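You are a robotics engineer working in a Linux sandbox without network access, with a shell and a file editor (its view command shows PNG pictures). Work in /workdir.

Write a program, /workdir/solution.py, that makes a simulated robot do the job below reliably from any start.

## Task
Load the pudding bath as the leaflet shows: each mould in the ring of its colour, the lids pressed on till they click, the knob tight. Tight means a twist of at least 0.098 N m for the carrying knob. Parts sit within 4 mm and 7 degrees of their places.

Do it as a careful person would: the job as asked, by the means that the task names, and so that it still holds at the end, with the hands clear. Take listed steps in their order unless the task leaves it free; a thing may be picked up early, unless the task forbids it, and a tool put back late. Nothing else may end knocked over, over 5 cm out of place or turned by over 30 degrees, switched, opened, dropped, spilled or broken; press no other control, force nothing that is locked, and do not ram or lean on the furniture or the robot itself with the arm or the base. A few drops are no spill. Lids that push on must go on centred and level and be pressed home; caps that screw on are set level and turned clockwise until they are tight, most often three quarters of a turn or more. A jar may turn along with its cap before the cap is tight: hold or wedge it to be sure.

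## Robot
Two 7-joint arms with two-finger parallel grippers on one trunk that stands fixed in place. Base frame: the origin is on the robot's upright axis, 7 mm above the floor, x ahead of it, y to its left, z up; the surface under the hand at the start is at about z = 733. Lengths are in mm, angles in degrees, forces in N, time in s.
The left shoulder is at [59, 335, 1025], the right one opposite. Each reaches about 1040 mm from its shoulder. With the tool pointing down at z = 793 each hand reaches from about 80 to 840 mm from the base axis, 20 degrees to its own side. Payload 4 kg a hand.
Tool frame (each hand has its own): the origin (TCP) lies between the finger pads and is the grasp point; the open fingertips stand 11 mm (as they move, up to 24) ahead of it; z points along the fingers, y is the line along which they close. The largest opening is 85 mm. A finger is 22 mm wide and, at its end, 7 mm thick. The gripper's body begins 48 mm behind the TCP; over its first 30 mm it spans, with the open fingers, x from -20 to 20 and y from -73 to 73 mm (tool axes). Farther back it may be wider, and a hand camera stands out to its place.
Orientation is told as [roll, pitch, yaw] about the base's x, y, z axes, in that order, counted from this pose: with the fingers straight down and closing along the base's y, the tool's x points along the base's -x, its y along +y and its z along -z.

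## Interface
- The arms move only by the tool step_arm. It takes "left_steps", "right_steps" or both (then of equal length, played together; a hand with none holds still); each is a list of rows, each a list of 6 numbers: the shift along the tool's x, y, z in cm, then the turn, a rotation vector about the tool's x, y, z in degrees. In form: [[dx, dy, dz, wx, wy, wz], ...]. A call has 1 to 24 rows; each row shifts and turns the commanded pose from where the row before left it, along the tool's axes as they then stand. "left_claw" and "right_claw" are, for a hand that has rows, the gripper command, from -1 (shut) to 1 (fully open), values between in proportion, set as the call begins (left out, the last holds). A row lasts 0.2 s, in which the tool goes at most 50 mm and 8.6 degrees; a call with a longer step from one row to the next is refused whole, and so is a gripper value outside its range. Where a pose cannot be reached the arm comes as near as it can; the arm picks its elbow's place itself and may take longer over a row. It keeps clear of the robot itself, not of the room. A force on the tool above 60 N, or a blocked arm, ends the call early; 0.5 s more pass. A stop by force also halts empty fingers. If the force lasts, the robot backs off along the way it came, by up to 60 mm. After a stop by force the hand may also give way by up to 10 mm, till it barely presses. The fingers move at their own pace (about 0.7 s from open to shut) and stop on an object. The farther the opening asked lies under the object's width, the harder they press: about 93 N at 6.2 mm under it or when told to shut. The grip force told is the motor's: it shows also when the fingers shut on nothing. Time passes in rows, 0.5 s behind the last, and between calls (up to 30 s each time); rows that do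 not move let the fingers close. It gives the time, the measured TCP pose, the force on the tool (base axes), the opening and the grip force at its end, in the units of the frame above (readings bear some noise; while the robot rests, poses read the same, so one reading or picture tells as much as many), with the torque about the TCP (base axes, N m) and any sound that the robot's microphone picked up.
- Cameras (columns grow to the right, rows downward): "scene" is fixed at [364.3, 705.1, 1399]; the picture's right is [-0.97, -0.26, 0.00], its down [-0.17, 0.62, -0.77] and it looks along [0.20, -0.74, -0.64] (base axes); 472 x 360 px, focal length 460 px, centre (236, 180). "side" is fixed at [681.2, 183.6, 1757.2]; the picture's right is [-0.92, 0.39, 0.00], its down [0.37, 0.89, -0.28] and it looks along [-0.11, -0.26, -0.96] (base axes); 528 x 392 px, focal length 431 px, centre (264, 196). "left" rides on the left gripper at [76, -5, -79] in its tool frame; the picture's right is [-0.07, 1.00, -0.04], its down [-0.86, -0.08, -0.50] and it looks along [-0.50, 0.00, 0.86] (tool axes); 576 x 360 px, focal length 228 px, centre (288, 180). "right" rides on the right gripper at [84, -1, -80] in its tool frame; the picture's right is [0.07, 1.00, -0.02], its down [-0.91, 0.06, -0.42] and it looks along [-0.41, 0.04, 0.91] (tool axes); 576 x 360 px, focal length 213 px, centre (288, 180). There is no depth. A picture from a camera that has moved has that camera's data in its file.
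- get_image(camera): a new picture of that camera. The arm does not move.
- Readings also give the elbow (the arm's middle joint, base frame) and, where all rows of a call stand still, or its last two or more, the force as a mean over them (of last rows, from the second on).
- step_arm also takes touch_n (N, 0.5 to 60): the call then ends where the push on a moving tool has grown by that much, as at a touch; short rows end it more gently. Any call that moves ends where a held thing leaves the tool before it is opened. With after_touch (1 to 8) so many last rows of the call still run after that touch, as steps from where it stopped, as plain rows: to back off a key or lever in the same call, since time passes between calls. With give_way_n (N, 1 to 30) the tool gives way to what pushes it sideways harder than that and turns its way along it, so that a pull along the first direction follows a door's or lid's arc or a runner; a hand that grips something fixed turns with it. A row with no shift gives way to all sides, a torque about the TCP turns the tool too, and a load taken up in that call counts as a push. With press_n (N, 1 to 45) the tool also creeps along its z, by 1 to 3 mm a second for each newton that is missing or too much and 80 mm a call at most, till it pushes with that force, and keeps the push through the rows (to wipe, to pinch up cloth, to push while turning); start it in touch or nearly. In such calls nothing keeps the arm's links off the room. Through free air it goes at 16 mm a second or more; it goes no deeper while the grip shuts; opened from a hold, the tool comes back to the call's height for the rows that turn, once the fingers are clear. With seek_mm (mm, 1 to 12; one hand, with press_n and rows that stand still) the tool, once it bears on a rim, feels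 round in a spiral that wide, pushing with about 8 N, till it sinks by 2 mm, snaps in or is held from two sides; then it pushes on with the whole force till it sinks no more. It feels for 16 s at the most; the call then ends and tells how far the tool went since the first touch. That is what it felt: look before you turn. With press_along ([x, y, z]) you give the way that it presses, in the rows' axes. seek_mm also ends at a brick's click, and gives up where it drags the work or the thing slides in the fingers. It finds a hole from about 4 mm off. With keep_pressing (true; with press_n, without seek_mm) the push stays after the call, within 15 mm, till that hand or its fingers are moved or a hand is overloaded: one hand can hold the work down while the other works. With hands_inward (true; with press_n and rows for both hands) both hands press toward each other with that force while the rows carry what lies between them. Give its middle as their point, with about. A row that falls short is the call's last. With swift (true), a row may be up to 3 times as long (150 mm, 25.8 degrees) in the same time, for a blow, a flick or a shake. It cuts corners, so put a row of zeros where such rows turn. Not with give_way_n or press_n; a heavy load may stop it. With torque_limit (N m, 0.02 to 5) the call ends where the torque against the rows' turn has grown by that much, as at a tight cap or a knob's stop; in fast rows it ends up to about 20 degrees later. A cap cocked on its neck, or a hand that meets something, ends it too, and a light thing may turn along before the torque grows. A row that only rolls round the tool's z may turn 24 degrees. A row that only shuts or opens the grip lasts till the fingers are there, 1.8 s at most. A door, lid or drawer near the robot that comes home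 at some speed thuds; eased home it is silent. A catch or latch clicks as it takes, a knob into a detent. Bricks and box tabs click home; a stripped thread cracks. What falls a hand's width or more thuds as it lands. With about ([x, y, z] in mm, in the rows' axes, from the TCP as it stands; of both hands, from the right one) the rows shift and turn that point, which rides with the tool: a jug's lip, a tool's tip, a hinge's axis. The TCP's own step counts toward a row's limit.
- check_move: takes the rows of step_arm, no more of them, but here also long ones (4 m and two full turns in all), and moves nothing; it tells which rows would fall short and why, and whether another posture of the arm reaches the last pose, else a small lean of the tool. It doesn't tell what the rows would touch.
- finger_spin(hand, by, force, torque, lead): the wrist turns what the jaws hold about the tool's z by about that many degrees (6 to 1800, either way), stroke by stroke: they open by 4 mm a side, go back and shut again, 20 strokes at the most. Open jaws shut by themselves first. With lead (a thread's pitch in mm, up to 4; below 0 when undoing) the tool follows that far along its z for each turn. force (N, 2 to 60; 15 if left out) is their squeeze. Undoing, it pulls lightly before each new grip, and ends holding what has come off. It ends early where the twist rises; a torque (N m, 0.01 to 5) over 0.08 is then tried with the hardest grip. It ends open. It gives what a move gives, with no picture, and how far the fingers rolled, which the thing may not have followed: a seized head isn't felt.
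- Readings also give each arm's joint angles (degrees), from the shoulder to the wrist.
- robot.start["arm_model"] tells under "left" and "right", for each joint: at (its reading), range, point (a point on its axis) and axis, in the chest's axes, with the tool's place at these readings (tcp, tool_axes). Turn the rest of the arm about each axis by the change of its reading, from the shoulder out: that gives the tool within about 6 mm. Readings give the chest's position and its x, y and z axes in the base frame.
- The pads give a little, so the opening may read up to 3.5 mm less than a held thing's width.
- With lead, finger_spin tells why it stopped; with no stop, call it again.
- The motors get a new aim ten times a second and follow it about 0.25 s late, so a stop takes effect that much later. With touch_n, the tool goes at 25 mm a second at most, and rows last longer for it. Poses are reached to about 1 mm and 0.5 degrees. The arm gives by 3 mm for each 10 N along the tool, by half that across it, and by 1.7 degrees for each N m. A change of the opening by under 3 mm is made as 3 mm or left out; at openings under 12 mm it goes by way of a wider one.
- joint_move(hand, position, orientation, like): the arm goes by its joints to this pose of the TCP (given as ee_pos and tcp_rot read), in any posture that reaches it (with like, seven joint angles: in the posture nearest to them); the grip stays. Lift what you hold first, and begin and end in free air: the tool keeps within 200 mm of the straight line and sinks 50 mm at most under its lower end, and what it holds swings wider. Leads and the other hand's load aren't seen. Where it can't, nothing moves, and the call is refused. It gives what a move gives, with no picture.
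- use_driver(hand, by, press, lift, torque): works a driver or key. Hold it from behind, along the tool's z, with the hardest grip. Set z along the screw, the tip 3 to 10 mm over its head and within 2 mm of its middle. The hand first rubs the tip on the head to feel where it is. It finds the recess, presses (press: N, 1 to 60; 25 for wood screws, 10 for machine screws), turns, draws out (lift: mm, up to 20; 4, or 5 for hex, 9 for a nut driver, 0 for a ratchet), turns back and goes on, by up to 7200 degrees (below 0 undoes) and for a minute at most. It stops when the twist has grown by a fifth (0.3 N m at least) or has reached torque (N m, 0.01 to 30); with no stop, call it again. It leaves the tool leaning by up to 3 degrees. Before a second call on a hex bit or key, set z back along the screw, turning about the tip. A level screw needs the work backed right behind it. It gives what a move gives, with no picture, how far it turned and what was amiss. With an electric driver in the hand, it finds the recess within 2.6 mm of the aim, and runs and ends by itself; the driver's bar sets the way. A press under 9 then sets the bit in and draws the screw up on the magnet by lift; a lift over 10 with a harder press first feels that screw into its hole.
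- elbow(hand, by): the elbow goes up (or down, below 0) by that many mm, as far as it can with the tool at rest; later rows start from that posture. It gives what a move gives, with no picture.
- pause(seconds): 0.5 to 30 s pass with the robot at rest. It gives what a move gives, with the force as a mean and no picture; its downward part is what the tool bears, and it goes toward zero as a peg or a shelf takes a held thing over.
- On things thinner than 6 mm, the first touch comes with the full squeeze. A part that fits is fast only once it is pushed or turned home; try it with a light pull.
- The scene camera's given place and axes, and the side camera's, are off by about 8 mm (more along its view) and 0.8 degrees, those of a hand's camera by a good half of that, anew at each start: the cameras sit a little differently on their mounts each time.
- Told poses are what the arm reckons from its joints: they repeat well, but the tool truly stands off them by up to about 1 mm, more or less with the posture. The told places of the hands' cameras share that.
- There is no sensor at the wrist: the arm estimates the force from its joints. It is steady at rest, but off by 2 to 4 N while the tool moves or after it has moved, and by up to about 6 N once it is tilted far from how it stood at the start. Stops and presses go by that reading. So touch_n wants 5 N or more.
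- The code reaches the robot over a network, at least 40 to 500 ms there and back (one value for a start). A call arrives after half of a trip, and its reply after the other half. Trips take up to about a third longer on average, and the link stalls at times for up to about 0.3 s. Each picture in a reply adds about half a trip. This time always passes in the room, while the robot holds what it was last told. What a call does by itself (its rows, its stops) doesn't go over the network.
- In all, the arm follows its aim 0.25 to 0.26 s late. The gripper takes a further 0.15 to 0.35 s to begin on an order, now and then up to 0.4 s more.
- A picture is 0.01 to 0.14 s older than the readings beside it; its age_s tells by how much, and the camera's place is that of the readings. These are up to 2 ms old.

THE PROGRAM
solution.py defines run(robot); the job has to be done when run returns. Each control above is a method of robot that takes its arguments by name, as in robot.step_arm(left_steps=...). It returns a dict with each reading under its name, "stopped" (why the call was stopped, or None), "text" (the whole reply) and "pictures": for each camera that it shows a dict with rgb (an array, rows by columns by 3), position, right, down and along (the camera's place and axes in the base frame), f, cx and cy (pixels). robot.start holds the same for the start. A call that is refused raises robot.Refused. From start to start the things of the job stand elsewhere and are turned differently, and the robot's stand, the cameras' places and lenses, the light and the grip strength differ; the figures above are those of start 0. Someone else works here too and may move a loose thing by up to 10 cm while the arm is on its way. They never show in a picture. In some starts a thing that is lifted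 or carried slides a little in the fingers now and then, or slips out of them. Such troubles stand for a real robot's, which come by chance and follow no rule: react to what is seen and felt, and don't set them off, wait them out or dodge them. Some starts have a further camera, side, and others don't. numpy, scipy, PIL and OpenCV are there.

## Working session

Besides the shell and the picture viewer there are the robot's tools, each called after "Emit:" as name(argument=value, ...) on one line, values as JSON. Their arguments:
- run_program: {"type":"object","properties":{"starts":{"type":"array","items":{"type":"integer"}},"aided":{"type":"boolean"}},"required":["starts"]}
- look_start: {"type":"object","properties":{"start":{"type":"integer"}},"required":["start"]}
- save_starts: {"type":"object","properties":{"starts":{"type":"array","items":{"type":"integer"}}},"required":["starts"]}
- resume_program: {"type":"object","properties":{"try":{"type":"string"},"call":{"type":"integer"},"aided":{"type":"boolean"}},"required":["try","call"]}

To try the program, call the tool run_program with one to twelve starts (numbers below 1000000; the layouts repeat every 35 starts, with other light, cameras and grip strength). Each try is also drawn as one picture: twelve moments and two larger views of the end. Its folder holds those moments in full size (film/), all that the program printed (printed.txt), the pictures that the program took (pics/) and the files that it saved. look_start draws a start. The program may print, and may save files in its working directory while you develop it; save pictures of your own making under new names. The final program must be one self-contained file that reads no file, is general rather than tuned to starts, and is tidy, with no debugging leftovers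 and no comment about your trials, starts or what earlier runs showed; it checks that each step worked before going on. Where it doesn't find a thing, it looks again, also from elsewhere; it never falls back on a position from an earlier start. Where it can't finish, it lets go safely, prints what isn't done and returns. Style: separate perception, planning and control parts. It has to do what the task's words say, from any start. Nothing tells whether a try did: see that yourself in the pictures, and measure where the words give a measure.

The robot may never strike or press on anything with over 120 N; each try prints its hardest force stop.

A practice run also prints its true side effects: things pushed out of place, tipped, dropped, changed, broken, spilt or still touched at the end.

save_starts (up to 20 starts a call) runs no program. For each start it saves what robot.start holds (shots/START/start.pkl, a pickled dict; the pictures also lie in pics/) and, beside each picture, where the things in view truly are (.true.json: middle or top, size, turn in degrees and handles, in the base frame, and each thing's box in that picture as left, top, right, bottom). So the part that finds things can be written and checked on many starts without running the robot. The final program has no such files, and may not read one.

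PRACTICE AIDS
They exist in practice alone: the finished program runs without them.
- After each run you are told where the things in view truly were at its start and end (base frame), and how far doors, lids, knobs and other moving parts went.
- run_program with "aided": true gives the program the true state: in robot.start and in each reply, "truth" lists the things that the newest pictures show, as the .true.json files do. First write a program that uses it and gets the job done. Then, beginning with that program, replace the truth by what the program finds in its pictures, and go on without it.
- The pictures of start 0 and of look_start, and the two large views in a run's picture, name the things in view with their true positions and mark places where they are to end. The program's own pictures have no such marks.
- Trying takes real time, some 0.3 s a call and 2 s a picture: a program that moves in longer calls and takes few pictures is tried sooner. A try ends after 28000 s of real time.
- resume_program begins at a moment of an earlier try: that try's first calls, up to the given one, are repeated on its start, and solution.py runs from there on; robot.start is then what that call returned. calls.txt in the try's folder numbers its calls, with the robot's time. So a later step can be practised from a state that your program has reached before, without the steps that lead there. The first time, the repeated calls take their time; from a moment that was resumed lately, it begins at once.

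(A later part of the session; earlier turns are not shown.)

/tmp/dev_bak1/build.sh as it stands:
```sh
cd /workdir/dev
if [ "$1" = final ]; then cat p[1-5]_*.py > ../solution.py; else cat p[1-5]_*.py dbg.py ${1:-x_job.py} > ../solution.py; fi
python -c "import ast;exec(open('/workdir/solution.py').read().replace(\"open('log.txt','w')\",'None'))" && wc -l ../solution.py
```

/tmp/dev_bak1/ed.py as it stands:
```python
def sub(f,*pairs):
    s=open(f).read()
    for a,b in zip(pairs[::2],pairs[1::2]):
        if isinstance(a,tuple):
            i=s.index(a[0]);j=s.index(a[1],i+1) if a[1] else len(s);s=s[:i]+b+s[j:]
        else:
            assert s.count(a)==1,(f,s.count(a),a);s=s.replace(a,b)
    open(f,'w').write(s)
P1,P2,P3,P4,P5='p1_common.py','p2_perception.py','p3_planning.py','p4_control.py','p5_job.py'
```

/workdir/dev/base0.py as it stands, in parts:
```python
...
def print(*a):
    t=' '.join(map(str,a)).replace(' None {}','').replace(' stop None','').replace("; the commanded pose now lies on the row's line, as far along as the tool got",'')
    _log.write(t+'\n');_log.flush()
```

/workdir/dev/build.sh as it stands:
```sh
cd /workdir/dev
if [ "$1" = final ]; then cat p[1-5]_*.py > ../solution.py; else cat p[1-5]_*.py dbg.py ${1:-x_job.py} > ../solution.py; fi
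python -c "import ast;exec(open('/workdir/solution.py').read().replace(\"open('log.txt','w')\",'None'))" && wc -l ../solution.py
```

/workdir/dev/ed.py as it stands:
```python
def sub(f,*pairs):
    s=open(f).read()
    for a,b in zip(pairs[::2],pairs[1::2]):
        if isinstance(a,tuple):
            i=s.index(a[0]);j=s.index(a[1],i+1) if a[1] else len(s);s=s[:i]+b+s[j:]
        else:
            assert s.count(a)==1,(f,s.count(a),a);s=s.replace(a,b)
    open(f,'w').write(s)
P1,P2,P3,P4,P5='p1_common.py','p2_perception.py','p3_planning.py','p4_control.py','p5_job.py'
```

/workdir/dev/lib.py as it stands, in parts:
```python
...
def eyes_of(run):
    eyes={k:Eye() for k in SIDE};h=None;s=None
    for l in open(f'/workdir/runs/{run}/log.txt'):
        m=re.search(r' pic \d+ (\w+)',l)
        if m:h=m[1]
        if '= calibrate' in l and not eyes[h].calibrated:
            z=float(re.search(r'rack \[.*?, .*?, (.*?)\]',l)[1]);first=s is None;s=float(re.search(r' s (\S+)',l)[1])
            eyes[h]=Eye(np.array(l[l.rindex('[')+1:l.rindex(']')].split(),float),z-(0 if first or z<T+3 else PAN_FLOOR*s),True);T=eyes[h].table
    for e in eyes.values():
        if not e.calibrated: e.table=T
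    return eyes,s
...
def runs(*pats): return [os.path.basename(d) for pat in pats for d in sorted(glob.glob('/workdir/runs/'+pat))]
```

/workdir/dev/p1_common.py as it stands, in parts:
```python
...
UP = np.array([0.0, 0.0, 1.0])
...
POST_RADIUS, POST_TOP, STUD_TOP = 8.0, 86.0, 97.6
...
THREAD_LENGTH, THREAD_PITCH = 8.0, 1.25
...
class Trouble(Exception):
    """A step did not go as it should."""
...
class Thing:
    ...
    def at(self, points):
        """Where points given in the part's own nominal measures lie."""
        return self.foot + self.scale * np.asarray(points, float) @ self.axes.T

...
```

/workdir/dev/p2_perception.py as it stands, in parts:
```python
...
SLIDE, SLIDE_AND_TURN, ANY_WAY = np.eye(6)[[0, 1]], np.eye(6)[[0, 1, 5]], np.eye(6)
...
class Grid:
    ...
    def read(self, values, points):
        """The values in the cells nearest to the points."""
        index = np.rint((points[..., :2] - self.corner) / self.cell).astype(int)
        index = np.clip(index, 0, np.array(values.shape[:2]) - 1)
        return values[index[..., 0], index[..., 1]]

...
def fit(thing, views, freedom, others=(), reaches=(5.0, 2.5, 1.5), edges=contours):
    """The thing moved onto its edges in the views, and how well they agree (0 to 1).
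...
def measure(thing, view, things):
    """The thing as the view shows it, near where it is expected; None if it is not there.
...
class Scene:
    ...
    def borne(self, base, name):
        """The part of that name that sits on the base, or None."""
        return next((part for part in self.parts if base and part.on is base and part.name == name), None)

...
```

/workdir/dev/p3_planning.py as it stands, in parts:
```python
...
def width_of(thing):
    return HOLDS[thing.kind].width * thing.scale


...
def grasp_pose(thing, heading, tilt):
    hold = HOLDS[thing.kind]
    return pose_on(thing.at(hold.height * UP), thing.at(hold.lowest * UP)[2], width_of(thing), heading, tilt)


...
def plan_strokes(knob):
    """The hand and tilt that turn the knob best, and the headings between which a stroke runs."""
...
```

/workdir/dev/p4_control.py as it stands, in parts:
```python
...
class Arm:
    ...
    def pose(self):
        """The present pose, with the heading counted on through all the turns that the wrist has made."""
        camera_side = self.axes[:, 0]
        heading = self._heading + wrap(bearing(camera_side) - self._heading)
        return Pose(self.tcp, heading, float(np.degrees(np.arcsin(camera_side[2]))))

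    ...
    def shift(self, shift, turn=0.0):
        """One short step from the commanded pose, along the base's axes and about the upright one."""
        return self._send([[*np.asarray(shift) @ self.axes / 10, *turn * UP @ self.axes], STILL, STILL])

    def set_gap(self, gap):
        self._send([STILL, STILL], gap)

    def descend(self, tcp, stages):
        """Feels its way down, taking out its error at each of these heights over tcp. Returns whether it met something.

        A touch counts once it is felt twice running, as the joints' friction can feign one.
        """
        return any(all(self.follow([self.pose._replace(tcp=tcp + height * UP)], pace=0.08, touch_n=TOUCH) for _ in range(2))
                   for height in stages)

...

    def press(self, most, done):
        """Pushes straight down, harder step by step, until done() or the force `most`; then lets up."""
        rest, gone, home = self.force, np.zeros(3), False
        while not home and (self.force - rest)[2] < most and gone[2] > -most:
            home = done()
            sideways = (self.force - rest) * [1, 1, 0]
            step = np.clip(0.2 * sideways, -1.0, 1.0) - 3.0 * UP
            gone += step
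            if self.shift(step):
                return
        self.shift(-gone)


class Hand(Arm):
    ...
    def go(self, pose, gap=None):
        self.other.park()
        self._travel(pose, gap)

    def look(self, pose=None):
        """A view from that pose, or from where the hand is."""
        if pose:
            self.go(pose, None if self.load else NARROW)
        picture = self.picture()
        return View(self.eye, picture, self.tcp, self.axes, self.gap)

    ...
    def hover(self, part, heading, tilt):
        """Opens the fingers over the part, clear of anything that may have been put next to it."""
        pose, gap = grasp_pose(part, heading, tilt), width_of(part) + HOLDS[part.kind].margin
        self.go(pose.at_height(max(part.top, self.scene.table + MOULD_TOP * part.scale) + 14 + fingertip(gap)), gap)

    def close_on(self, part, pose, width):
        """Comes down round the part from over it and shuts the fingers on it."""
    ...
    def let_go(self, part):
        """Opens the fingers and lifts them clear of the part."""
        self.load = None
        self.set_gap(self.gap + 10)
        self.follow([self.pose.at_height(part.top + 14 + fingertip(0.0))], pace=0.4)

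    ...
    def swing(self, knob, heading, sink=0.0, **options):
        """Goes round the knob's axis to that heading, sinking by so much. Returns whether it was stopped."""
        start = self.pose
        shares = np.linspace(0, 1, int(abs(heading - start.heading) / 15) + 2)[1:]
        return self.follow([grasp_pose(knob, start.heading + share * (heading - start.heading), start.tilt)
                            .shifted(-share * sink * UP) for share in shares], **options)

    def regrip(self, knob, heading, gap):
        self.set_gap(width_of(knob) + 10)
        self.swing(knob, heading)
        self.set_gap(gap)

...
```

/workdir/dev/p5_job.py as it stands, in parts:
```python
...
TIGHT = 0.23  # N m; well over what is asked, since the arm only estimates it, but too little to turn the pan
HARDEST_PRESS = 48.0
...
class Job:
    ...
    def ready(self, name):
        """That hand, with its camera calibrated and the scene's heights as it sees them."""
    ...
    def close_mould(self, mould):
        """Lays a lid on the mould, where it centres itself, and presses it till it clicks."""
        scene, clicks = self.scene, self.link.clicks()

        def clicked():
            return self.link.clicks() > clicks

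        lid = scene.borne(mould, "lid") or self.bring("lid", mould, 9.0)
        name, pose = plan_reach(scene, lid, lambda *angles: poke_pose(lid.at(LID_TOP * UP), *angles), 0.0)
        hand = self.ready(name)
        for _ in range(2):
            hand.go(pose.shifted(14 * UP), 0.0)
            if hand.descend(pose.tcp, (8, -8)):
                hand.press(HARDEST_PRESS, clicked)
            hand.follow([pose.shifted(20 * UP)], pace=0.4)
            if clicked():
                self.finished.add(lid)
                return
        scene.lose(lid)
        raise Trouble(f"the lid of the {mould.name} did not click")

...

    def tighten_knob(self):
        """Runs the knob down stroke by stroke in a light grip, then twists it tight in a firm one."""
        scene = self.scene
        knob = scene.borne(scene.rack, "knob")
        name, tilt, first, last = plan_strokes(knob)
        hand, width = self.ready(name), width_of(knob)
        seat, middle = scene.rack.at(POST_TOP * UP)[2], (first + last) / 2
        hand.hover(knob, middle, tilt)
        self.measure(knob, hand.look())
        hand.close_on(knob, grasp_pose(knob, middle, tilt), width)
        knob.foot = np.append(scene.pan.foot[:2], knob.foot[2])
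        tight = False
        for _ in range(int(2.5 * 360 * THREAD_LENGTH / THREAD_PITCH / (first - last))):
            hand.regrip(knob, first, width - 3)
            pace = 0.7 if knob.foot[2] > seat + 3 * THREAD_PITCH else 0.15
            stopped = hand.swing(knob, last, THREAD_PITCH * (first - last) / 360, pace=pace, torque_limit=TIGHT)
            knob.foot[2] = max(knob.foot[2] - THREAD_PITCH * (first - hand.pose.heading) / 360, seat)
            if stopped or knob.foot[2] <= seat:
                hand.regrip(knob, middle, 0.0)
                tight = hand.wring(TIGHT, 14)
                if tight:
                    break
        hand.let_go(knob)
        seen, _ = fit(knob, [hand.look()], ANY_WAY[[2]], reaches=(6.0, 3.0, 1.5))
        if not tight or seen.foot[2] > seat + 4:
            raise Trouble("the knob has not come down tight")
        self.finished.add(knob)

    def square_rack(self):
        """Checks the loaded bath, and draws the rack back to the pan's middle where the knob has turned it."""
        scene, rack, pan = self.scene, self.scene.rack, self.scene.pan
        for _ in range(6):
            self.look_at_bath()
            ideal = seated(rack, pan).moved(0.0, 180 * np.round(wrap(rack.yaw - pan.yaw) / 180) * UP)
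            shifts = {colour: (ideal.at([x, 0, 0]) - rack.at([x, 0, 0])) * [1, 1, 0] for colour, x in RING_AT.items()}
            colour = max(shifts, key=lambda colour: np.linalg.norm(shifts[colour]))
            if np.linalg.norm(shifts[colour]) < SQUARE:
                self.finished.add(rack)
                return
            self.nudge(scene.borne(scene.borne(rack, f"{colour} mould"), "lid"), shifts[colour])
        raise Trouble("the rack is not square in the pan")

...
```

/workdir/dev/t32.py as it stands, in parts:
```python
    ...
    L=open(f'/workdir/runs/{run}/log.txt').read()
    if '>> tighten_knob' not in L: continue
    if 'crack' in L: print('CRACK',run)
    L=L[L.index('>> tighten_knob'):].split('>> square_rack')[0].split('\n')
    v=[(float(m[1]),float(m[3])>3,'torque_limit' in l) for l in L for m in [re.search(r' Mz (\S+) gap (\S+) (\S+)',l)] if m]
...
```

Emit:
resume_program(try="029_start89", call=255, aided=true)

```text
start 89: the program ran to its end; ended at 544 s after 68 calls; force stops 0; side effects: wb lid is still touched; picture: runs/030_start89/film.png
truly, at the start (base frame, mm): black iron pan middle [635.0, 24.0, 755.0], turned -92.0 degrees; mould rack middle [746.0, -74.0, 785.0], turned 86.0 degrees; red pudding mould middle [416.0, -174.0, 760.0], turned -78.0 degrees; yellow pudding mould middle [542.0, 5.0, 760.0], turned 134.0 degrees; green pudding mould middle [425.0, 213.0, 760.0], turned 83.0 degrees; blue pudding mould middle [470.0, 36.0, 760.0], turned -12.0 degrees; mould lid middle [687.0, 272.0, 748.0], turned -120.0 degrees; mould lid middle [769.0, 318.0, 748.0], turned 94.0 degrees; mould lid middle [814.0, -317.0, 748.0], turned -14.0 degrees; mould lid middle [569.0, -203.0, 748.0], turned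 130.0 degrees; carrying knob middle [485.0, -77.0, 748.0], turned 162.0 degrees; lime pick middle [560.0, -328.0, 769.0], turned -82.0 degrees; lime pick middle [617.0, -320.0, 769.0], turned -82.0 degrees; tasting spoon middle [566.0, -381.0, 783.0], turned -82.0 degrees; tasting spoon middle [623.0, -374.0, 783.0], turned -82.0 degrees; lime pick middle [674.0, -312.0, 769.0], turned -82.0 degrees
truly, at the end (base frame, mm): black iron pan middle [635.0, 24.0, 755.0], turned -92.0 degrees; mould rack middle [638.0, 22.0, 791.0], turned -92.0 degrees; red pudding mould middle [645.0, 144.0, 774.0], turned -47.0 degrees; yellow pudding mould middle [641.0, 74.0, 774.0], turned 125.0 degrees; green pudding mould middle [636.0, -30.0, 774.0], turned 60.0 degrees; blue pudding mould middle [633.0, -102.0, 774.0], turned -6.0 degrees; mould lid middle [644.0, 144.0, 809.0], turned -129.0 degrees; mould lid middle [769.0, 318.0, 748.0], turned 94.0 degrees; mould lid middle [814.0, -317.0, 748.0], turned -14.0 degrees; mould lid middle [569.0, -203.0, 748.0], turned 130.0 degrees; carrying knob middle [485.0, -77.0, 748.0], turned 162.0 degrees; orange pudding pot middle [493.0, -445.0, 760.0], turned -125.0 degrees; tasting spoon middle [566.0, -381.0, 783.0], turned -82.0 degrees; lime pick middle [560.0, -328.0, 769.0], turned -82.0 degrees; tasting spoon middle [623.0, -374.0, 783.0], turned -82.0 degrees; leaflet middle [921.0, 16.0, 864.0], turned -92.0 degrees
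8 845.6 845.6 [642.0, 145.0, 809.0] 0 []
12 845.8 845.8 [644.0, 144.0, 809.0] 0 []
18 845.6 845.8 [644.0, 144.0, 809.0] 0 []
25 845.7 845.6 [644.0, 144.0, 809.0] 0 []
35 845.6 845.6 [644.0, 144.0, 809.0] 0 []
calls 68 pics 5 cpu 0
```

```bash
cd /workdir/dev && cat > e.py <<'E'
from ed import *
sub(P4,'''(self.force - rest)[2] < most and gone[2] > -most:''','''(self.force - rest)[2] < most and gone[2] > -deepest:''',
'''    def press(self, most, done):
        """Pushes straight down, harder step by step, until done() or the force `most`; then lets up."""''',
'''    def press(self, most, deepest, done):
        """Pushes straight down step by step, until one step after done() or up to that force or depth; then lets up."""''',
('''    def regrip(''',None),'''    def wind_back(self, knob, heading):
        self.set_gap(width_of(knob) + 10)
        self.swing(knob, heading)

    def wring(self, twist, most):
        """Grips hard, turns clockwise by single degrees (`most` at the most) until it feels that twist, and lets go.

        Returns how far the torque fell on letting go. That is free of the drift which it has while the arm moves.
        """
        rest = self.twist
        self.set_gap(0.0)
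        for _ in range(most):
            self.shift(np.zeros(3), -1.0)
            if self.twist > rest + twist:
                break
        held = self.twist
        self.set_gap(self.gap + 10)
        return held - self.twist


''')
sub(P5,'''            if hand.descend(pose.tcp, (8, -8)):
                hand.press(HARDEST_PRESS, clicked)
''','''            hand.descend(pose.tcp, (8, 4.5))
            hand.press(HARDEST_PRESS, 24.0, clicked)
''',
('''TIGHT = ''','HARDEST'),'''TIGHT = 0.17  # N m; the twist that has to be felt: well over what is asked, since the arm only estimates it
TURNING_TWIST = 0.23  # N m; the twist at which a turn is ended, too little to turn the pan
''',
('''    def tighten_knob''','''    def square_rack'''),'''    def tighten_knob(self):
        """Runs the knob down stroke by stroke in a light grip, until it is felt to be tight three times in a firm one."""
        scene = self.scene
        knob = scene.borne(scene.rack, "knob")
        name, tilt, first, last = plan_strokes(knob)
        hand, width = self.ready(name), width_of(knob)
        seat, middle, sink = scene.rack.at(POST_TOP * UP)[2], (first + last) / 2, THREAD_PITCH / 360
        hand.hover(knob, middle, tilt)
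        self.measure(knob, hand.look())
        hand.close_on(knob, grasp_pose(knob, middle, tilt), width)
        knob.foot = np.append(scene.pan.foot[:2], knob.foot[2])
        tight, thread_left = False, knob.foot[2] - seat
        while not tight and thread_left > -THREAD_LENGTH:
            hand.wind_back(knob, first)
            hand.set_gap(width - 3)
            pace, limit = (0.7, 2 * TURNING_TWIST) if thread_left > 2 * THREAD_PITCH else (0.15, TURNING_TWIST)
            stopped = hand.swing(knob, last, sink * (first - last), pace=pace, torque_limit=limit)
            thread_left -= sink * max(first - hand.pose.heading, 20.0)
            knob.foot[2] = seat + max(thread_left, 0.0)
            if stopped or thread_left < 0:
                hand.wind_back(knob, middle + 15)
                tight = all(hand.wring(TURNING_TWIST, 12) > TIGHT for _ in range(3))
        hand.let_go(knob)
        seen, _ = fit(knob, [hand.look()], ANY_WAY[[2]], reaches=(6.0, 3.0, 1.5))
        if not tight or seen.foot[2] > seat + 4:
            raise Trouble("the knob has not come down tight")
        self.finished.add(knob)

''')
E
python e.py
cat > t33.py <<'E'
from lib import *
for run in runs(*sys.argv[1:]):
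    L=open(f'/workdir/runs/{run}/log.txt').read()
    if '>> tighten_knob' not in L: continue
    L=L[L.index('>> tighten_knob'):].split('>> square_rack')[0].split('\n')
    v=[(float(m[1]),float(m[2])>3) for l in L for m in [re.search(r'\] h(\S+) .* gap \S+ (\S+)',l)] if m]
    try:s=eyes_of(run)[1]
    except Exception:s=1
    t=sum(a[0]-b[0] for a,b in zip(v,v[1:]) if a[1] and b[1])/360
    print(run,len(v),'turns %.2f'%t,'left %.2f'%(6.4*s-t),end=' | ')
E
python t33.py '021*' '025*' '029*'; grep -n ">> tighten_knob" -A1 ../runs/029_start{78,82,85}/log.txt ../runs/025_start{54,76}/log.txt | grep '#' | cut -c1-70
```

```text
021_start43 88 turns 6.77 left -0.84 | 021_start44 71 turns 6.69 left -0.04 | 021_start45 63 turns 5.68 left 0.68 | 021_start46 91 turns 7.04 left -0.76 | 021_start47 91 turns 6.75 left -0.71 | 021_start48 62 turns 5.35 left 1.12 | 021_start49 73 turns 5.26 left 1.22 | 021_start50 88 turns 5.09 left 1.43 | 021_start51 65 turns 5.70 left 0.26 | 021_start52 70 turns 6.39 left -0.46 | 021_start53 61 turns 5.36 left 0.84 | 021_start54 67 turns 5.75 left 0.90 | 025_start49 113 turns 5.25 left 1.23 | 025_start54 166 turns 5.69 left 0.96 | 025_start70 152 turns 6.59 left -0.61 | 025_start71 192 turns 5.40 left 0.56 | 025_start73 135 turns 5.58 left 1.11 | 025_start74 138 turns 5.93 left 0.53 | 025_start75 77 turns 5.00 left 1.01 | 025_start76 446 turns 7.05 left -1.11 | 025_start77 184 turns 6.13 left 0.39 | 029_start78 564 turns 6.73 left -0.80 | 029_start79 104 turns 6.53 left 0.13 | 029_start80 105 turns 5.51 left 0.85 | 029_start81 436 turns 7.03 left -0.75 | 029_start82 595 turns 6.72 left -0.69 | 029_start83 282 turns 5.30 left 1.20 | 029_start84 165 turns 5.24 left 1.23 | 029_start85 193 turns 5.05 left 1.45 | 029_start86 141 turns 5.67 left 0.29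 | 029_start87 145 turns 6.35 left -0.42 | 029_start88 275 turns 5.43 left 0.79 | 029_start89 84 turns 5.69 left 0.97 | ../runs/029_start78/log.txt-442-   #320 t500 l x14 [401.2, 399.8, 993.
../runs/029_start78/log.txt-999-   #859 t1514 r x7 [660.5, -7.2, 889.2
../runs/029_start82/log.txt-404-   #283 t497 l x15 [398.2, 399.0, 987.
../runs/029_start82/log.txt-951-   #812 t1537 r x8 [684.8, -22.7, 885.
../runs/029_start85/log.txt-507-   #359 t590 l x16 [400.2, 399.8, 990.
../runs/025_start54/log.txt-427-   #300 t503 r x14 [399.8, -400.7, 984
../runs/025_start76/log.txt-604-   #433 t726 l x2 [640.9, 24.4, 894.6]
```

```bash
cd /workdir/dev && python - <<'E'
from ed import *
sub(P5,'thread_left > 2 * THREAD_PITCH','thread_left > 2.5 * THREAD_PITCH')
E
sh build.sh final; python - <<'E'
import ast,re,collections
s=open('/workdir/solution.py').read();t=ast.parse(s)
words=collections.Counter(re.findall(r'[A-Za-z_]\w*',re.sub(r'""".*?"""|#.*?\n','\n',s,flags=re.S)))
names=set()
for n in ast.walk(t):
    if isinstance(n,(ast.FunctionDef,ast.ClassDef)): names.add(n.name)
    if isinstance(n,ast.Name) and isinstance(n.ctx,ast.Store): names.add(n.id)
    if isinstance(n,ast.alias): names.add(n.asname or n.name)
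print('unused',[n for n in names if words[n]<2])
for f in ast.walk(t):
    if isinstance(f,ast.FunctionDef):
        used={n.id for n in ast.walk(f) if isinstance(n,ast.Name) and isinstance(n.ctx,ast.Load)}
        st={n.id for n in ast.walk(f) if isinstance(n,ast.Name) and isinstance(n.ctx,ast.Store)}|{a.arg for a in f.args.args}
        if st-used-{'_','self'}: print(f.name,st-used-{'_','self'})
print(max(map(len,s.split('\n'))),sum(len(l)>130 for l in s.split('\n')),len(re.findall(r'\n\n\n\n',s)))
E
sh build.sh
```

```text
1886 ../solution.py
unused []
plate_edges {'rack', 'view'}
136 10 0
1963 ../solution.py
```

Emit:
run_program(starts=[78,54,105,106,107,108,109,110,111,112], aided=true)

```text
start 78: the program ran to its end; ended at 1756 s after 1009 calls; force stops 0; side effects: none; picture: runs/031_start78/film.png
truly, at the start (base frame, mm): black iron pan middle [661.0, -6.0, 761.0], turned -84.0 degrees; mould rack middle [755.0, 4.0, 788.0], turned -83.0 degrees; red pudding mould middle [535.0, -6.0, 766.0], turned -100.0 degrees; yellow pudding mould middle [417.0, 62.0, 766.0], turned 147.0 degrees; green pudding mould middle [442.0, -151.0, 766.0], turned 42.0 degrees; blue pudding mould middle [631.0, 263.0, 766.0], turned 170.0 degrees; mould lid middle [517.0, 128.0, 755.0], turned -132.0 degrees; mould lid middle [553.0, -99.0, 755.0], turned 10.0 degrees; mould lid middle [656.0, -237.0, 755.0], turned -66.0 degrees; mould lid middle [445.0, -18.0, 755.0], turned 74.0 degrees; carrying knob middle [767.0, 277.0, 755.0], turned 29.0 degrees; lime pick middle [640.0, -382.0, 775.0], turned -78.0 degrees; lime pick middle [693.0, -371.0, 775.0], turned -78.0 degrees; tasting spoon middle [651.0, -434.0, 788.0], turned -78.0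 degrees; lime pick middle [745.0, -360.0, 775.0], turned -78.0 degrees; tasting spoon middle [704.0, -423.0, 788.0], turned -78.0 degrees
truly, at the end (base frame, mm): black iron pan middle [661.0, -6.0, 761.0], turned -84.0 degrees; mould rack middle [662.0, -7.0, 793.0], turned -85.0 degrees; red pudding mould middle [651.0, 102.0, 778.0], turned -92.0 degrees; yellow pudding mould middle [656.0, 39.0, 778.0], turned 150.0 degrees; green pudding mould middle [667.0, -53.0, 778.0], turned 67.0 degrees; blue pudding mould middle [672.0, -117.0, 778.0], turned 143.0 degrees; mould lid middle [651.0, 102.0, 809.0], turned -135.0 degrees; mould lid middle [656.0, 39.0, 809.0], turned 11.0 degrees; mould lid middle [656.0, -237.0, 755.0], turned -66.0 degrees; mould lid middle [445.0, -18.0, 755.0], turned 74.0 degrees; carrying knob middle [767.0, 277.0, 755.0], turned 29.0 degrees; orange pudding pot middle [490.0, -572.0, 766.0], turned -73.0 degrees; pink pudding pot middle [539.0, -624.0, 766.0], turned -94.0 degrees; spoon caddy middle [698.0, -396.0, 752.0], turned -78.0 degrees; lime pick middle [745.0, -360.0, 775.0], turned -78.0 degrees; tasting spoon middle [756.0, -412.0, 788.0], turned -78.0 degrees
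Mishap: the lid of the yellow mould did not click.
Mishap: the lid of the yellow mould did not click.
Mishap: the lid of the yellow mould did not click.
Mishap: the lid of the yellow mould did not click.
Mishap: the lid of the yellow mould did not click.
Mishap: the lid of the yellow mould did not click.
Mishap: the lid of the yellow mould did not click.
Mishap: the lid of the yellow mould did not click.
Not done: lid onto the yellow mould; lid onto the green mould; lid onto the blue mould; knob onto the post; knob tight; rack square in the pan.
calls 1009 pics 261 cpu 401

start 54: the program ran to its end; ended at 983 s after 478 calls; force stops 0; side effects: none; picture: runs/031_start54/film.png
truly, at the start (base frame, mm): black iron pan middle [635.0, 24.0, 755.0], turned -92.0 degrees; mould rack middle [746.0, -74.0, 785.0], turned 86.0 degrees; red pudding mould middle [416.0, -174.0, 760.0], turned -78.0 degrees; yellow pudding mould middle [542.0, 5.0, 760.0], turned 134.0 degrees; green pudding mould middle [425.0, 213.0, 760.0], turned 83.0 degrees; blue pudding mould middle [470.0, 36.0, 760.0], turned -12.0 degrees; mould lid middle [687.0, 272.0, 748.0], turned -120.0 degrees; mould lid middle [769.0, 318.0, 748.0], turned 94.0 degrees; mould lid middle [814.0, -317.0, 748.0], turned -14.0 degrees; mould lid middle [569.0, -203.0, 748.0], turned 130.0 degrees; carrying knob middle [485.0, -77.0, 748.0], turned 162.0 degrees; lime pick middle [560.0, -328.0, 769.0], turned -82.0 degrees; lime pick middle [617.0, -320.0, 769.0], turned -82.0 degrees; tasting spoon middle [566.0, -381.0, 783.0], turned -82.0 degrees; lime pick middle [674.0, -312.0, 769.0], turned -82.0 degrees; tasting spoon middle [623.0, -374.0, 783.0], turned -82.0 degrees
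truly, at the end (base frame, mm): black iron pan middle [634.0, 24.0, 755.0], turned -93.0 degrees; mould rack middle [632.0, 25.0, 791.0], turned -93.0 degrees; red pudding mould middle [639.0, 149.0, 774.0], turned -48.0 degrees; yellow pudding mould middle [635.0, 78.0, 774.0], turned 109.0 degrees; green pudding mould middle [629.0, -26.0, 774.0], turned 59.0 degrees; blue pudding mould middle [625.0, -98.0, 774.0], turned -12.0 degrees; mould lid middle [639.0, 149.0, 807.0], turned -130.0 degrees; mould lid middle [635.0, 78.0, 807.0], turned 50.0 degrees; mould lid middle [625.0, -98.0, 807.0], turned 6.0 degrees; mould lid middle [629.0, -26.0, 807.0], turned 148.0 degrees; carrying knob middle [632.0, 25.0, 844.0], turned -97.0 degrees; orange pudding pot middle [493.0, -445.0, 760.0], turned -125.0 degrees; tasting spoon middle [566.0, -381.0, 783.0], turned -82.0 degrees; lime pick middle [560.0, -328.0, 769.0], turned -82.0 degrees; tasting spoon middle [623.0, -374.0, 783.0], turned -82.0 degrees; lime pick middle [617.0, -320.0, 769.0], turned -82.0 degrees
The pudding bath is loaded.
calls 478 pics 79 cpu 53

start 105: the program ran to its end; ended at 1033 s after 497 calls; force stops 0; side effects: none; picture: runs/031_start105/film.png
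truly, at the start (base frame, mm): black iron pan middle [628.0, 10.0, 752.0], turned -79.0 degrees; mould rack middle [752.0, -40.0, 778.0], turned 95.0 degrees; red pudding mould middle [581.0, -268.0, 756.0], turned -68.0 degrees; yellow pudding mould middle [433.0, -20.0, 756.0], turned -83.0 degrees; green pudding mould middle [399.0, 92.0, 756.0], turned 169.0 degrees; blue pudding mould middle [509.0, 135.0, 756.0], turned -50.0 degrees; mould lid middle [527.0, 289.0, 745.0], turned -3.0 degrees; mould lid middle [657.0, 248.0, 745.0], turned 160.0 degrees; mould lid middle [540.0, -86.0, 745.0], turned 82.0 degrees; mould lid middle [511.0, -168.0, 745.0], turned 150.0 degrees; carrying knob middle [806.0, -259.0, 746.0], turned -172.0 degrees; lime pick middle [587.0, -363.0, 768.0], turned -57.0 degrees; lime pick middle [635.0, -331.0, 768.0], turned -57.0 degrees; lime pick middle [682.0, -300.0, 768.0], turned -57.0 degrees; tasting spoon middle [616.0, -407.0, 781.0], turned -57.0 degrees; tasting spoon middle [664.0, -376.0, 781.0], turned -57.0 degrees
truly, at the end (base frame, mm): black iron pan middle [628.0, 10.0, 752.0], turned -80.0 degrees; mould rack middle [627.0, 11.0, 784.0], turned -80.0 degrees; red pudding mould middle [607.0, 120.0, 768.0], turned -51.0 degrees; yellow pudding mould middle [619.0, 57.0, 768.0], turned -82.0 degrees; green pudding mould middle [634.0, -35.0, 768.0], turned 164.0 degrees; blue pudding mould middle [647.0, -98.0, 768.0], turned -50.0 degrees; mould lid middle [647.0, -98.0, 798.0], turned -41.0 degrees; mould lid middle [607.0, 120.0, 798.0], turned 145.0 degrees; mould lid middle [619.0, 57.0, 798.0], turned 83.0 degrees; mould lid middle [634.0, -35.0, 798.0], turned -174.0 degrees; carrying knob middle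 [627.0, 11.0, 831.0], turned 29.0 degrees; lime pick middle [587.0, -363.0, 768.0], turned -57.0 degrees; orange pudding pot middle [514.0, -510.0, 757.0], turned -81.0 degrees; tasting spoon middle [616.0, -407.0, 781.0], turned -57.0 degrees; lime pick middle [635.0, -331.0, 768.0], turned -57.0 degrees; tasting spoon middle [664.0, -376.0, 781.0], turned -57.0 degrees
The pudding bath is loaded.
calls 497 pics 77 cpu 51

start 106: the program ran to its end; ended at 1020 s after 492 calls; force stops 0; side effects: none; picture: runs/031_start106/film.png
truly, at the start (base frame, mm): black iron pan middle [650.0, -138.0, 753.0], turned -88.0 degrees; mould rack middle [769.0, -222.0, 780.0], turned -97.0 degrees; red pudding mould middle [547.0, -156.0, 758.0], turned -1.0 degrees; yellow pudding mould middle [753.0, 67.0, 758.0], turned 178.0 degrees; green pudding mould middle [478.0, -224.0, 758.0], turned -93.0 degrees; blue pudding mould middle [480.0, -402.0, 758.0], turned 151.0 degrees; mould lid middle [455.0, 85.0, 747.0], turned -6.0 degrees; mould lid middle [535.0, -288.0, 747.0], turned 176.0 degrees; mould lid middle [645.0, -368.0, 747.0], turned -97.0 degrees; mould lid middle [841.0, -399.0, 747.0], turned 18.0 degrees; carrying knob middle [581.0, 99.0, 747.0], turned 101.0 degrees; lime pick middle [535.0, -468.0, 767.0], turned -98.0 degrees; lime pick middle [589.0, -476.0, 767.0], turned -98.0 degrees; tasting spoon middle [529.0, -518.0, 780.0], turned -99.0 degrees; tasting spoon middle [582.0, -526.0, 780.0], turned -99.0 degrees; lime pick middle [642.0, -484.0, 767.0], turned -98.0 degrees
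truly, at the end (base frame, mm): black iron pan middle [650.0, -139.0, 753.0], turned -88.0 degrees; mould rack middle [650.0, -139.0, 786.0], turned -88.0 degrees; red pudding mould middle [645.0, -28.0, 770.0], turned 5.0 degrees; yellow pudding mould middle [648.0, -92.0, 770.0], turned -169.0 degrees; green pudding mould middle [652.0, -185.0, 770.0], turned -70.0 degrees; blue pudding mould middle [655.0, -249.0, 770.0], turned 113.0 degrees; mould lid middle [645.0, -28.0, 800.0], turned -8.0 degrees; mould lid middle [648.0, -92.0, 800.0], turned -153.0 degrees; mould lid middle [652.0, -185.0, 800.0], turned -53.0 degrees; mould lid middle [655.0, -249.0, 800.0], turned 16.0 degrees; carrying knob middle [650.0, -139.0, 833.0], turned -55.0 degrees; lime pick middle [535.0, -468.0, 767.0], turned -98.0 degrees; tasting spoon middle [529.0, -518.0, 780.0], turned -99.0 degrees; lime pick middle [589.0, -476.0, 767.0], turned -98.0 degrees; tasting spoon middle [582.0, -526.0, 780.0], turned -99.0 degrees; spoon caddy middle [586.0, -498.0, 744.0], turned -99.0 degrees
Mishap: the rack slipped out of the fingers.
The pudding bath is loaded.
calls 492 pics 93 cpu 65

start 107: the program ran to its end; ended at 1370 s after 687 calls; force stops 0; side effects: none; picture: runs/031_start107/film.png
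truly, at the start (base frame, mm): black iron pan middle [594.0, 108.0, 766.0], turned -85.0 degrees; mould rack middle [752.0, 146.0, 792.0], turned -84.0 degrees; red pudding mould middle [503.0, 57.0, 770.0], turned 2.0 degrees; yellow pudding mould middle [507.0, -29.0, 770.0], turned 164.0 degrees; green pudding mould middle [371.0, 290.0, 770.0], turned -5.0 degrees; blue pudding mould middle [430.0, 195.0, 770.0], turned 115.0 degrees; mould lid middle [733.0, 375.0, 759.0], turned 93.0 degrees; mould lid middle [550.0, 361.0, 759.0], turned -67.0 degrees; mould lid middle [526.0, -186.0, 759.0], turned 106.0 degrees; mould lid middle [703.0, -110.0, 759.0], turned 53.0 degrees; carrying knob middle [859.0, -116.0, 760.0], turned -39.0 degrees; lime pick middle [648.0, -235.0, 782.0], turned -82.0 degrees; lime pick middle [704.0, -227.0, 782.0], turned -82.0 degrees; tasting spoon middle [656.0, -288.0, 795.0], turned -82.0 degrees; tasting spoon middle [712.0, -280.0, 795.0], turned -82.0 degrees; lime pick middle [761.0, -219.0, 782.0], turned -82.0 degrees
truly, at the end (base frame, mm): black iron pan middle [594.0, 108.0, 766.0], turned -85.0 degrees; mould rack middle [593.0, 107.0, 798.0], turned -86.0 degrees; red pudding mould middle [584.0, 217.0, 782.0], turned 16.0 degrees; yellow pudding mould middle [591.0, 153.0, 782.0], turned 165.0 degrees; green pudding mould middle [597.0, 60.0, 782.0], turned -32.0 degrees; blue pudding mould middle [602.0, -2.0, 782.0], turned 91.0 degrees; mould lid middle [591.0, 153.0, 812.0], turned 124.0 degrees; mould lid middle [584.0, 217.0, 812.0], turned -82.0 degrees; mould lid middle [602.0, -2.0, 812.0], turned 105.0 degrees; mould lid middle [597.0, 60.0, 812.0], turned 79.0 degrees; carrying knob middle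 [593.0, 107.0, 844.0], turned 90.0 degrees; orange pudding pot middle [568.0, -380.0, 772.0], turned -27.0 degrees; pink pudding pot middle [568.0, -545.0, 772.0], turned -29.0 degrees; tasting spoon middle [656.0, -288.0, 795.0], turned -82.0 degrees; lime pick middle [648.0, -235.0, 782.0], turned -82.0 degrees; tasting spoon middle [712.0, -280.0, 795.0], turned -82.0 degrees
The pudding bath is loaded.
calls 687 pics 76 cpu 51

start 108: the program ran to its end; ended at 1161 s after 649 calls; force stops 0; side effects: none; picture: runs/031_start108/film.png
truly, at the start (base frame, mm): black iron pan middle [698.0, 3.0, 771.0], turned -90.0 degrees; mould rack middle [838.0, -49.0, 801.0], turned -79.0 degrees; red pudding mould middle [533.0, -187.0, 776.0], turned -176.0 degrees; yellow pudding mould middle [545.0, 78.0, 776.0], turned -77.0 degrees; green pudding mould middle [496.0, -105.0, 776.0], turned -21.0 degrees; blue pudding mould middle [553.0, 160.0, 776.0], turned 118.0 degrees; mould lid middle [782.0, 275.0, 763.0], turned -169.0 degrees; mould lid middle [641.0, 231.0, 763.0], turned 90.0 degrees; mould lid middle [601.0, -86.0, 763.0], turned -50.0 degrees; mould lid middle [748.0, -258.0, 763.0], turned -31.0 degrees; carrying knob middle [662.0, -289.0, 764.0], turned -116.0 degrees; lime pick middle [647.0, -376.0, 783.0], turned -80.0 degrees; tasting spoon middle [655.0, -428.0, 796.0], turned -80.0 degrees; lime pick middle [699.0, -368.0, 783.0], turned -80.0 degrees; tasting spoon middle [709.0, -419.0, 796.0], turned -80.0 degrees; lime pick middle [754.0, -358.0, 783.0], turned -80.0 degrees
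truly, at the end (base frame, mm): black iron pan middle [698.0, 3.0, 771.0], turned -90.0 degrees; mould rack middle [698.0, 2.0, 807.0], turned -90.0 degrees; red pudding mould middle [697.0, 125.0, 790.0], turned -155.0 degrees; yellow pudding mould middle [699.0, 54.0, 790.0], turned -91.0 degrees; green pudding mould middle [697.0, -51.0, 790.0], turned -6.0 degrees; blue pudding mould middle [699.0, -123.0, 790.0], turned 115.0 degrees; mould lid middle [699.0, -123.0, 823.0], turned 164.0 degrees; mould lid middle [697.0, 125.0, 823.0], turned 90.0 degrees; mould lid middle [699.0, 54.0, 823.0], turned -44.0 degrees; mould lid middle [697.0, -51.0, 823.0], turned 3.0 degrees; carrying knob middle [698.0, 2.0, 860.0], turned 68.0 degrees; lime pick middle [647.0, -376.0, 783.0], turned -80.0 degrees; tasting spoon middle [655.0, -428.0, 796.0], turned -80.0 degrees; lime pick middle [699.0, -368.0, 783.0], turned -80.0 degrees; tasting spoon middle [709.0, -419.0, 796.0], turned -80.0 degrees; orange pudding pot middle [665.0, -551.0, 776.0], turned -107.0 degrees
Mishap: the yellow mould slipped out of the fingers.
The pudding bath is loaded.
calls 649 pics 99 cpu 89

start 109: the program ran to its end; ended at 1843 s after 1100 calls; force stops 0; side effects: none; picture: runs/031_start109/film.png
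truly, at the start (base frame, mm): black iron pan middle [670.0, -91.0, 768.0], turned -91.0 degrees; mould rack middle [774.0, -56.0, 797.0], turned -90.0 degrees; red pudding mould middle [525.0, -119.0, 773.0], turned 145.0 degrees; yellow pudding mould middle [517.0, -251.0, 773.0], turned 85.0 degrees; green pudding mould middle [526.0, -30.0, 773.0], turned -1.0 degrees; blue pudding mould middle [405.0, -63.0, 773.0], turned 159.0 degrees; mould lid middle [437.0, 107.0, 761.0], turned -33.0 degrees; mould lid middle [784.0, 164.0, 761.0], turned -180.0 degrees; mould lid middle [784.0, -282.0, 761.0], turned -17.0 degrees; mould lid middle [821.0, -378.0, 761.0], turned 46.0 degrees; carrying knob middle [693.0, -350.0, 761.0], turned -6.0 degrees; lime pick middle [609.0, -438.0, 780.0], turned -86.0 degrees; tasting spoon middle [613.0, -488.0, 793.0], turned -86.0 degrees; lime pick middle [663.0, -435.0, 780.0], turned -86.0 degrees; tasting spoon middle [667.0, -485.0, 793.0], turned -86.0 degrees; lime pick middle [717.0, -432.0, 780.0], turned -86.0 degrees
truly, at the end (base frame, mm): black iron pan middle [670.0, -91.0, 768.0], turned -91.0 degrees; mould rack middle [671.0, -91.0, 803.0], turned -91.0 degrees; red pudding mould middle [673.0, 28.0, 786.0], turned 158.0 degrees; yellow pudding mould middle [670.0, -41.0, 786.0], turned 110.0 degrees; green pudding mould middle [671.0, -141.0, 786.0], turned 1.0 degrees; blue pudding mould middle [669.0, -210.0, 786.0], turned 161.0 degrees; mould lid middle [438.0, 107.0, 761.0], turned -33.0 degrees; mould lid middle [673.0, 28.0, 818.0], turned 143.0 degrees; mould lid middle [670.0, -41.0, 819.0], turned 41.0 degrees; mould lid middle [821.0, -378.0, 761.0], turned 46.0 degrees; carrying knob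 middle [693.0, -350.0, 761.0], turned -6.0 degrees; lime pick middle [609.0, -438.0, 780.0], turned -86.0 degrees; tasting spoon middle [613.0, -488.0, 793.0], turned -86.0 degrees; lime pick middle [663.0, -435.0, 780.0], turned -86.0 degrees; orange pudding pot middle [567.0, -601.0, 774.0], turned -53.0 degrees; tasting spoon middle [667.0, -485.0, 793.0], turned -86.0 degrees
Mishap: the green mould slipped out of the fingers.
Mishap: the fingers did not get hold of the lid.
Mishap: the lid of the yellow mould did not click.
Mishap: the lid of the yellow mould did not click.
Mishap: the lid of the yellow mould did not click.
Mishap: the lid of the yellow mould did not click.
Mishap: the yellow mould is not where it should be.
Mishap: no yellow mould is to be seen.
Mishap: the lid of the yellow mould did not click.
Mishap: the lid of the yellow mould did not click.
Not done: lid onto the yellow mould; lid onto the green mould; lid onto the blue mould; knob onto the post; knob tight; rack square in the pan.
calls 1100 pics 327 cpu 450

start 110: the program ran to its end; ended at 1918 s after 1002 calls; force stops 0; side effects: none; picture: runs/031_start110/film.png
truly, at the start (base frame, mm): black iron pan middle [683.0, 43.0, 757.0], turned -97.0 degrees; mould rack middle [789.0, 8.0, 784.0], turned -99.0 degrees; red pudding mould middle [448.0, 19.0, 762.0], turned -11.0 degrees; yellow pudding mould middle [584.0, 50.0, 762.0], turned 91.0 degrees; green pudding mould middle [672.0, -184.0, 762.0], turned 72.0 degrees; blue pudding mould middle [564.0, -159.0, 762.0], turned 28.0 degrees; mould lid middle [431.0, 199.0, 750.0], turned 1.0 degrees; mould lid middle [562.0, 207.0, 750.0], turned 75.0 degrees; mould lid middle [471.0, -73.0, 750.0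], turned 139.0 degrees; mould lid middle [588.0, -234.0, 750.0], turned -109.0 degrees; carrying knob middle [590.0, -39.0, 751.0], turned -8.0 degrees; lime pick middle [587.0, -339.0, 772.0], turned -96.0 degrees; tasting spoon middle [583.0, -390.0, 785.0], turned -96.0 degrees; lime pick middle [642.0, -344.0, 772.0], turned -96.0 degrees; tasting spoon middle [638.0, -396.0, 785.0], turned -96.0 degrees; lime pick middle [697.0, -350.0, 772.0], turned -96.0 degrees
truly, at the end (base frame, mm): black iron pan middle [683.0, 43.0, 757.0], turned -97.0 degrees; mould rack middle [685.0, 42.0, 790.0], turned -97.0 degrees; red pudding mould middle [698.0, 153.0, 774.0], turned 13.0 degrees; yellow pudding mould middle [689.0, 89.0, 774.0], turned 71.0 degrees; green pudding mould middle [679.0, -4.0, 774.0], turned 90.0 degrees; blue pudding mould middle [672.0, -67.0, 774.0], turned 41.0 degrees; mould lid middle [431.0, 199.0, 750.0], turned 1.0 degrees; mould lid middle [698.0, 153.0, 805.0], turned 69.0 degrees; mould lid middle [690.0, 89.0, 805.0], turned -30.0 degrees; mould lid middle [588.0, -234.0, 750.0], turned -109.0 degrees; carrying knob middle [590.0, -39.0, 751.0], turned -8.0 degrees; orange pudding pot middle [478.0, -504.0, 765.0], turned -115.0 degrees; lime pick middle [587.0, -339.0, 772.0], turned -96.0 degrees; spoon caddy middle [641.0, -367.0, 748.0], turned -96.0 degrees; pink pudding pot middle [488.0, -666.0, 765.0], turned -111.0 degrees; tasting board middle [637.0, -638.0, 748.0], turned -94.0 degrees
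Mishap: the lid of the yellow mould did not click.
Mishap: the lid of the yellow mould did not click.
Mishap: the lid of the yellow mould did not click.
Mishap: the lid of the yellow mould did not click.
Mishap: the lid of the yellow mould did not click.
Mishap: the lid of the yellow mould did not click.
Mishap: the lid of the yellow mould did not click.
Mishap: the lid of the yellow mould did not click.
Not done: lid onto the yellow mould; lid onto the green mould; lid onto the blue mould; knob onto the post; knob tight; rack square in the pan.
calls 1002 pics 261 cpu 377

start 111: the program ran to its end; ended at 1639 s after 871 calls; force stops 0; side effects: none; picture: runs/031_start111/film.png
truly, at the start (base frame, mm): black iron pan middle [641.0, 24.0, 760.0], turned -80.0 degrees; mould rack middle [757.0, 21.0, 786.0], turned -85.0 degrees; red pudding mould middle [445.0, 55.0, 764.0], turned 95.0 degrees; yellow pudding mould middle [629.0, 284.0, 764.0], turned 29.0 degrees; green pudding mould middle [493.0, -160.0, 764.0], turned -171.0 degrees; blue pudding mould middle [378.0, -68.0, 764.0], turned 70.0 degrees; mould lid middle [496.0, 169.0, 753.0], turned 94.0 degrees; mould lid middle [739.0, 217.0, 753.0], turned -153.0 degrees; mould lid middle [689.0, -205.0, 753.0], turned 146.0 degrees; mould lid middle [508.0, -90.0, 753.0], turned 34.0 degrees; carrying knob middle [529.0, 25.0, 754.0], turned 78.0 degrees; lime pick middle [573.0, -290.0, 774.0], turned -118.0 degrees; tasting spoon middle [548.0, -338.0, 787.0], turned -118.0 degrees; lime pick middle [621.0, -316.0, 774.0], turned -118.0 degrees; tasting spoon middle [596.0, -363.0, 787.0], turned -118.0 degrees; spoon caddy middle [609.0, -338.0, 750.0], turned -118.0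 degrees
truly, at the end (base frame, mm): black iron pan middle [641.0, 24.0, 760.0], turned -80.0 degrees; mould rack middle [641.0, 23.0, 792.0], turned -81.0 degrees; red pudding mould middle [623.0, 132.0, 776.0], turned 101.0 degrees; yellow pudding mould middle [633.0, 70.0, 776.0], turned 3.0 degrees; green pudding mould middle [648.0, -22.0, 776.0], turned -145.0 degrees; blue pudding mould middle [659.0, -85.0, 776.0], turned 81.0 degrees; mould lid middle [623.0, 132.0, 806.0], turned 90.0 degrees; mould lid middle [633.0, 70.0, 806.0], turned -139.0 degrees; mould lid middle [659.0, -85.0, 806.0], turned 147.0 degrees; mould lid middle [648.0, -22.0, 806.0], turned 60.0 degrees; carrying knob middle [641.0, 23.0, 839.0], turned 51.0 degrees; orange pudding pot middle [453.0, -502.0, 769.0], turned -74.0 degrees; tasting spoon middle [548.0, -338.0, 787.0], turned -118.0 degrees; tasting spoon middle [596.0, -363.0, 787.0], turned -118.0 degrees; lime pick middle [573.0, -290.0, 774.0], turned -118.0 degrees; lime pick middle [621.0, -316.0, 774.0], turned -118.0 degrees
The pudding bath is loaded.
calls 871 pics 76 cpu 49

start 112: the program ran to its end; ended at 1108 s after 498 calls; force stops 0; side effects: none; picture: runs/031_start112/film.png
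truly, at the start (base frame, mm): black iron pan middle [677.0, 49.0, 767.0], turned -99.0 degrees; mould rack middle [813.0, 30.0, 796.0], turned -90.0 degrees; red pudding mould middle [831.0, -242.0, 772.0], turned -89.0 degrees; yellow pudding mould middle [464.0, -35.0, 772.0], turned 122.0 degrees; green pudding mould middle [509.0, 167.0, 772.0], turned -149.0 degrees; blue pudding mould middle [527.0, 65.0, 772.0], turned -90.0 degrees; mould lid middle [763.0, -190.0, 759.0], turned 116.0 degrees; mould lid middle [777.0, 270.0, 759.0], turned -150.0 degrees; mould lid middle [532.0, -241.0, 759.0], turned -5.0 degrees; mould lid middle [510.0, -115.0, 759.0], turned -128.0 degrees; carrying knob middle [545.0, 272.0, 760.0], turned 148.0 degrees; tasting spoon middle [619.0, -317.0, 794.0], turned -120.0 degrees; lime pick middle [647.0, -268.0, 781.0], turned -120.0 degrees; tasting spoon middle [668.0, -345.0, 794.0], turned -120.0 degrees; lime pick middle [694.0, -299.0, 781.0], turned -120.0 degrees; spoon caddy middle [683.0, -320.0, 756.0], turned -120.0 degrees
truly, at the end (base frame, mm): black iron pan middle [677.0, 49.0, 767.0], turned -99.0 degrees; mould rack middle [676.0, 48.0, 802.0], turned -99.0 degrees; red pudding mould middle [694.0, 167.0, 785.0], turned -23.0 degrees; yellow pudding mould middle [684.0, 100.0, 785.0], turned 121.0 degrees; green pudding mould middle [668.0, -4.0, 785.0], turned -178.0 degrees; blue pudding mould middle [657.0, -72.0, 785.0], turned -97.0 degrees; mould lid middle [668.0, -4.0, 818.0], turned 175.0 degrees; mould lid middle [694.0, 167.0, 818.0], turned -175.0 degrees; mould lid middle [657.0, -72.0, 818.0], turned -11.0 degrees; mould lid middle [684.0, 100.0, 818.0], turned -128.0 degrees; carrying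 knob middle [676.0, 48.0, 853.0], turned 116.0 degrees; orange pudding pot middle [549.0, -496.0, 773.0], turned -51.0 degrees; tasting spoon middle [619.0, -317.0, 794.0], turned -120.0 degrees; tasting spoon middle [668.0, -345.0, 794.0], turned -120.0 degrees; lime pick middle [647.0, -268.0, 781.0], turned -120.0 degrees; pink pudding pot middle [562.0, -643.0, 773.0], turned -42.0 degrees
The pudding bath is loaded.
calls 498 pics 77 cpu 49
```

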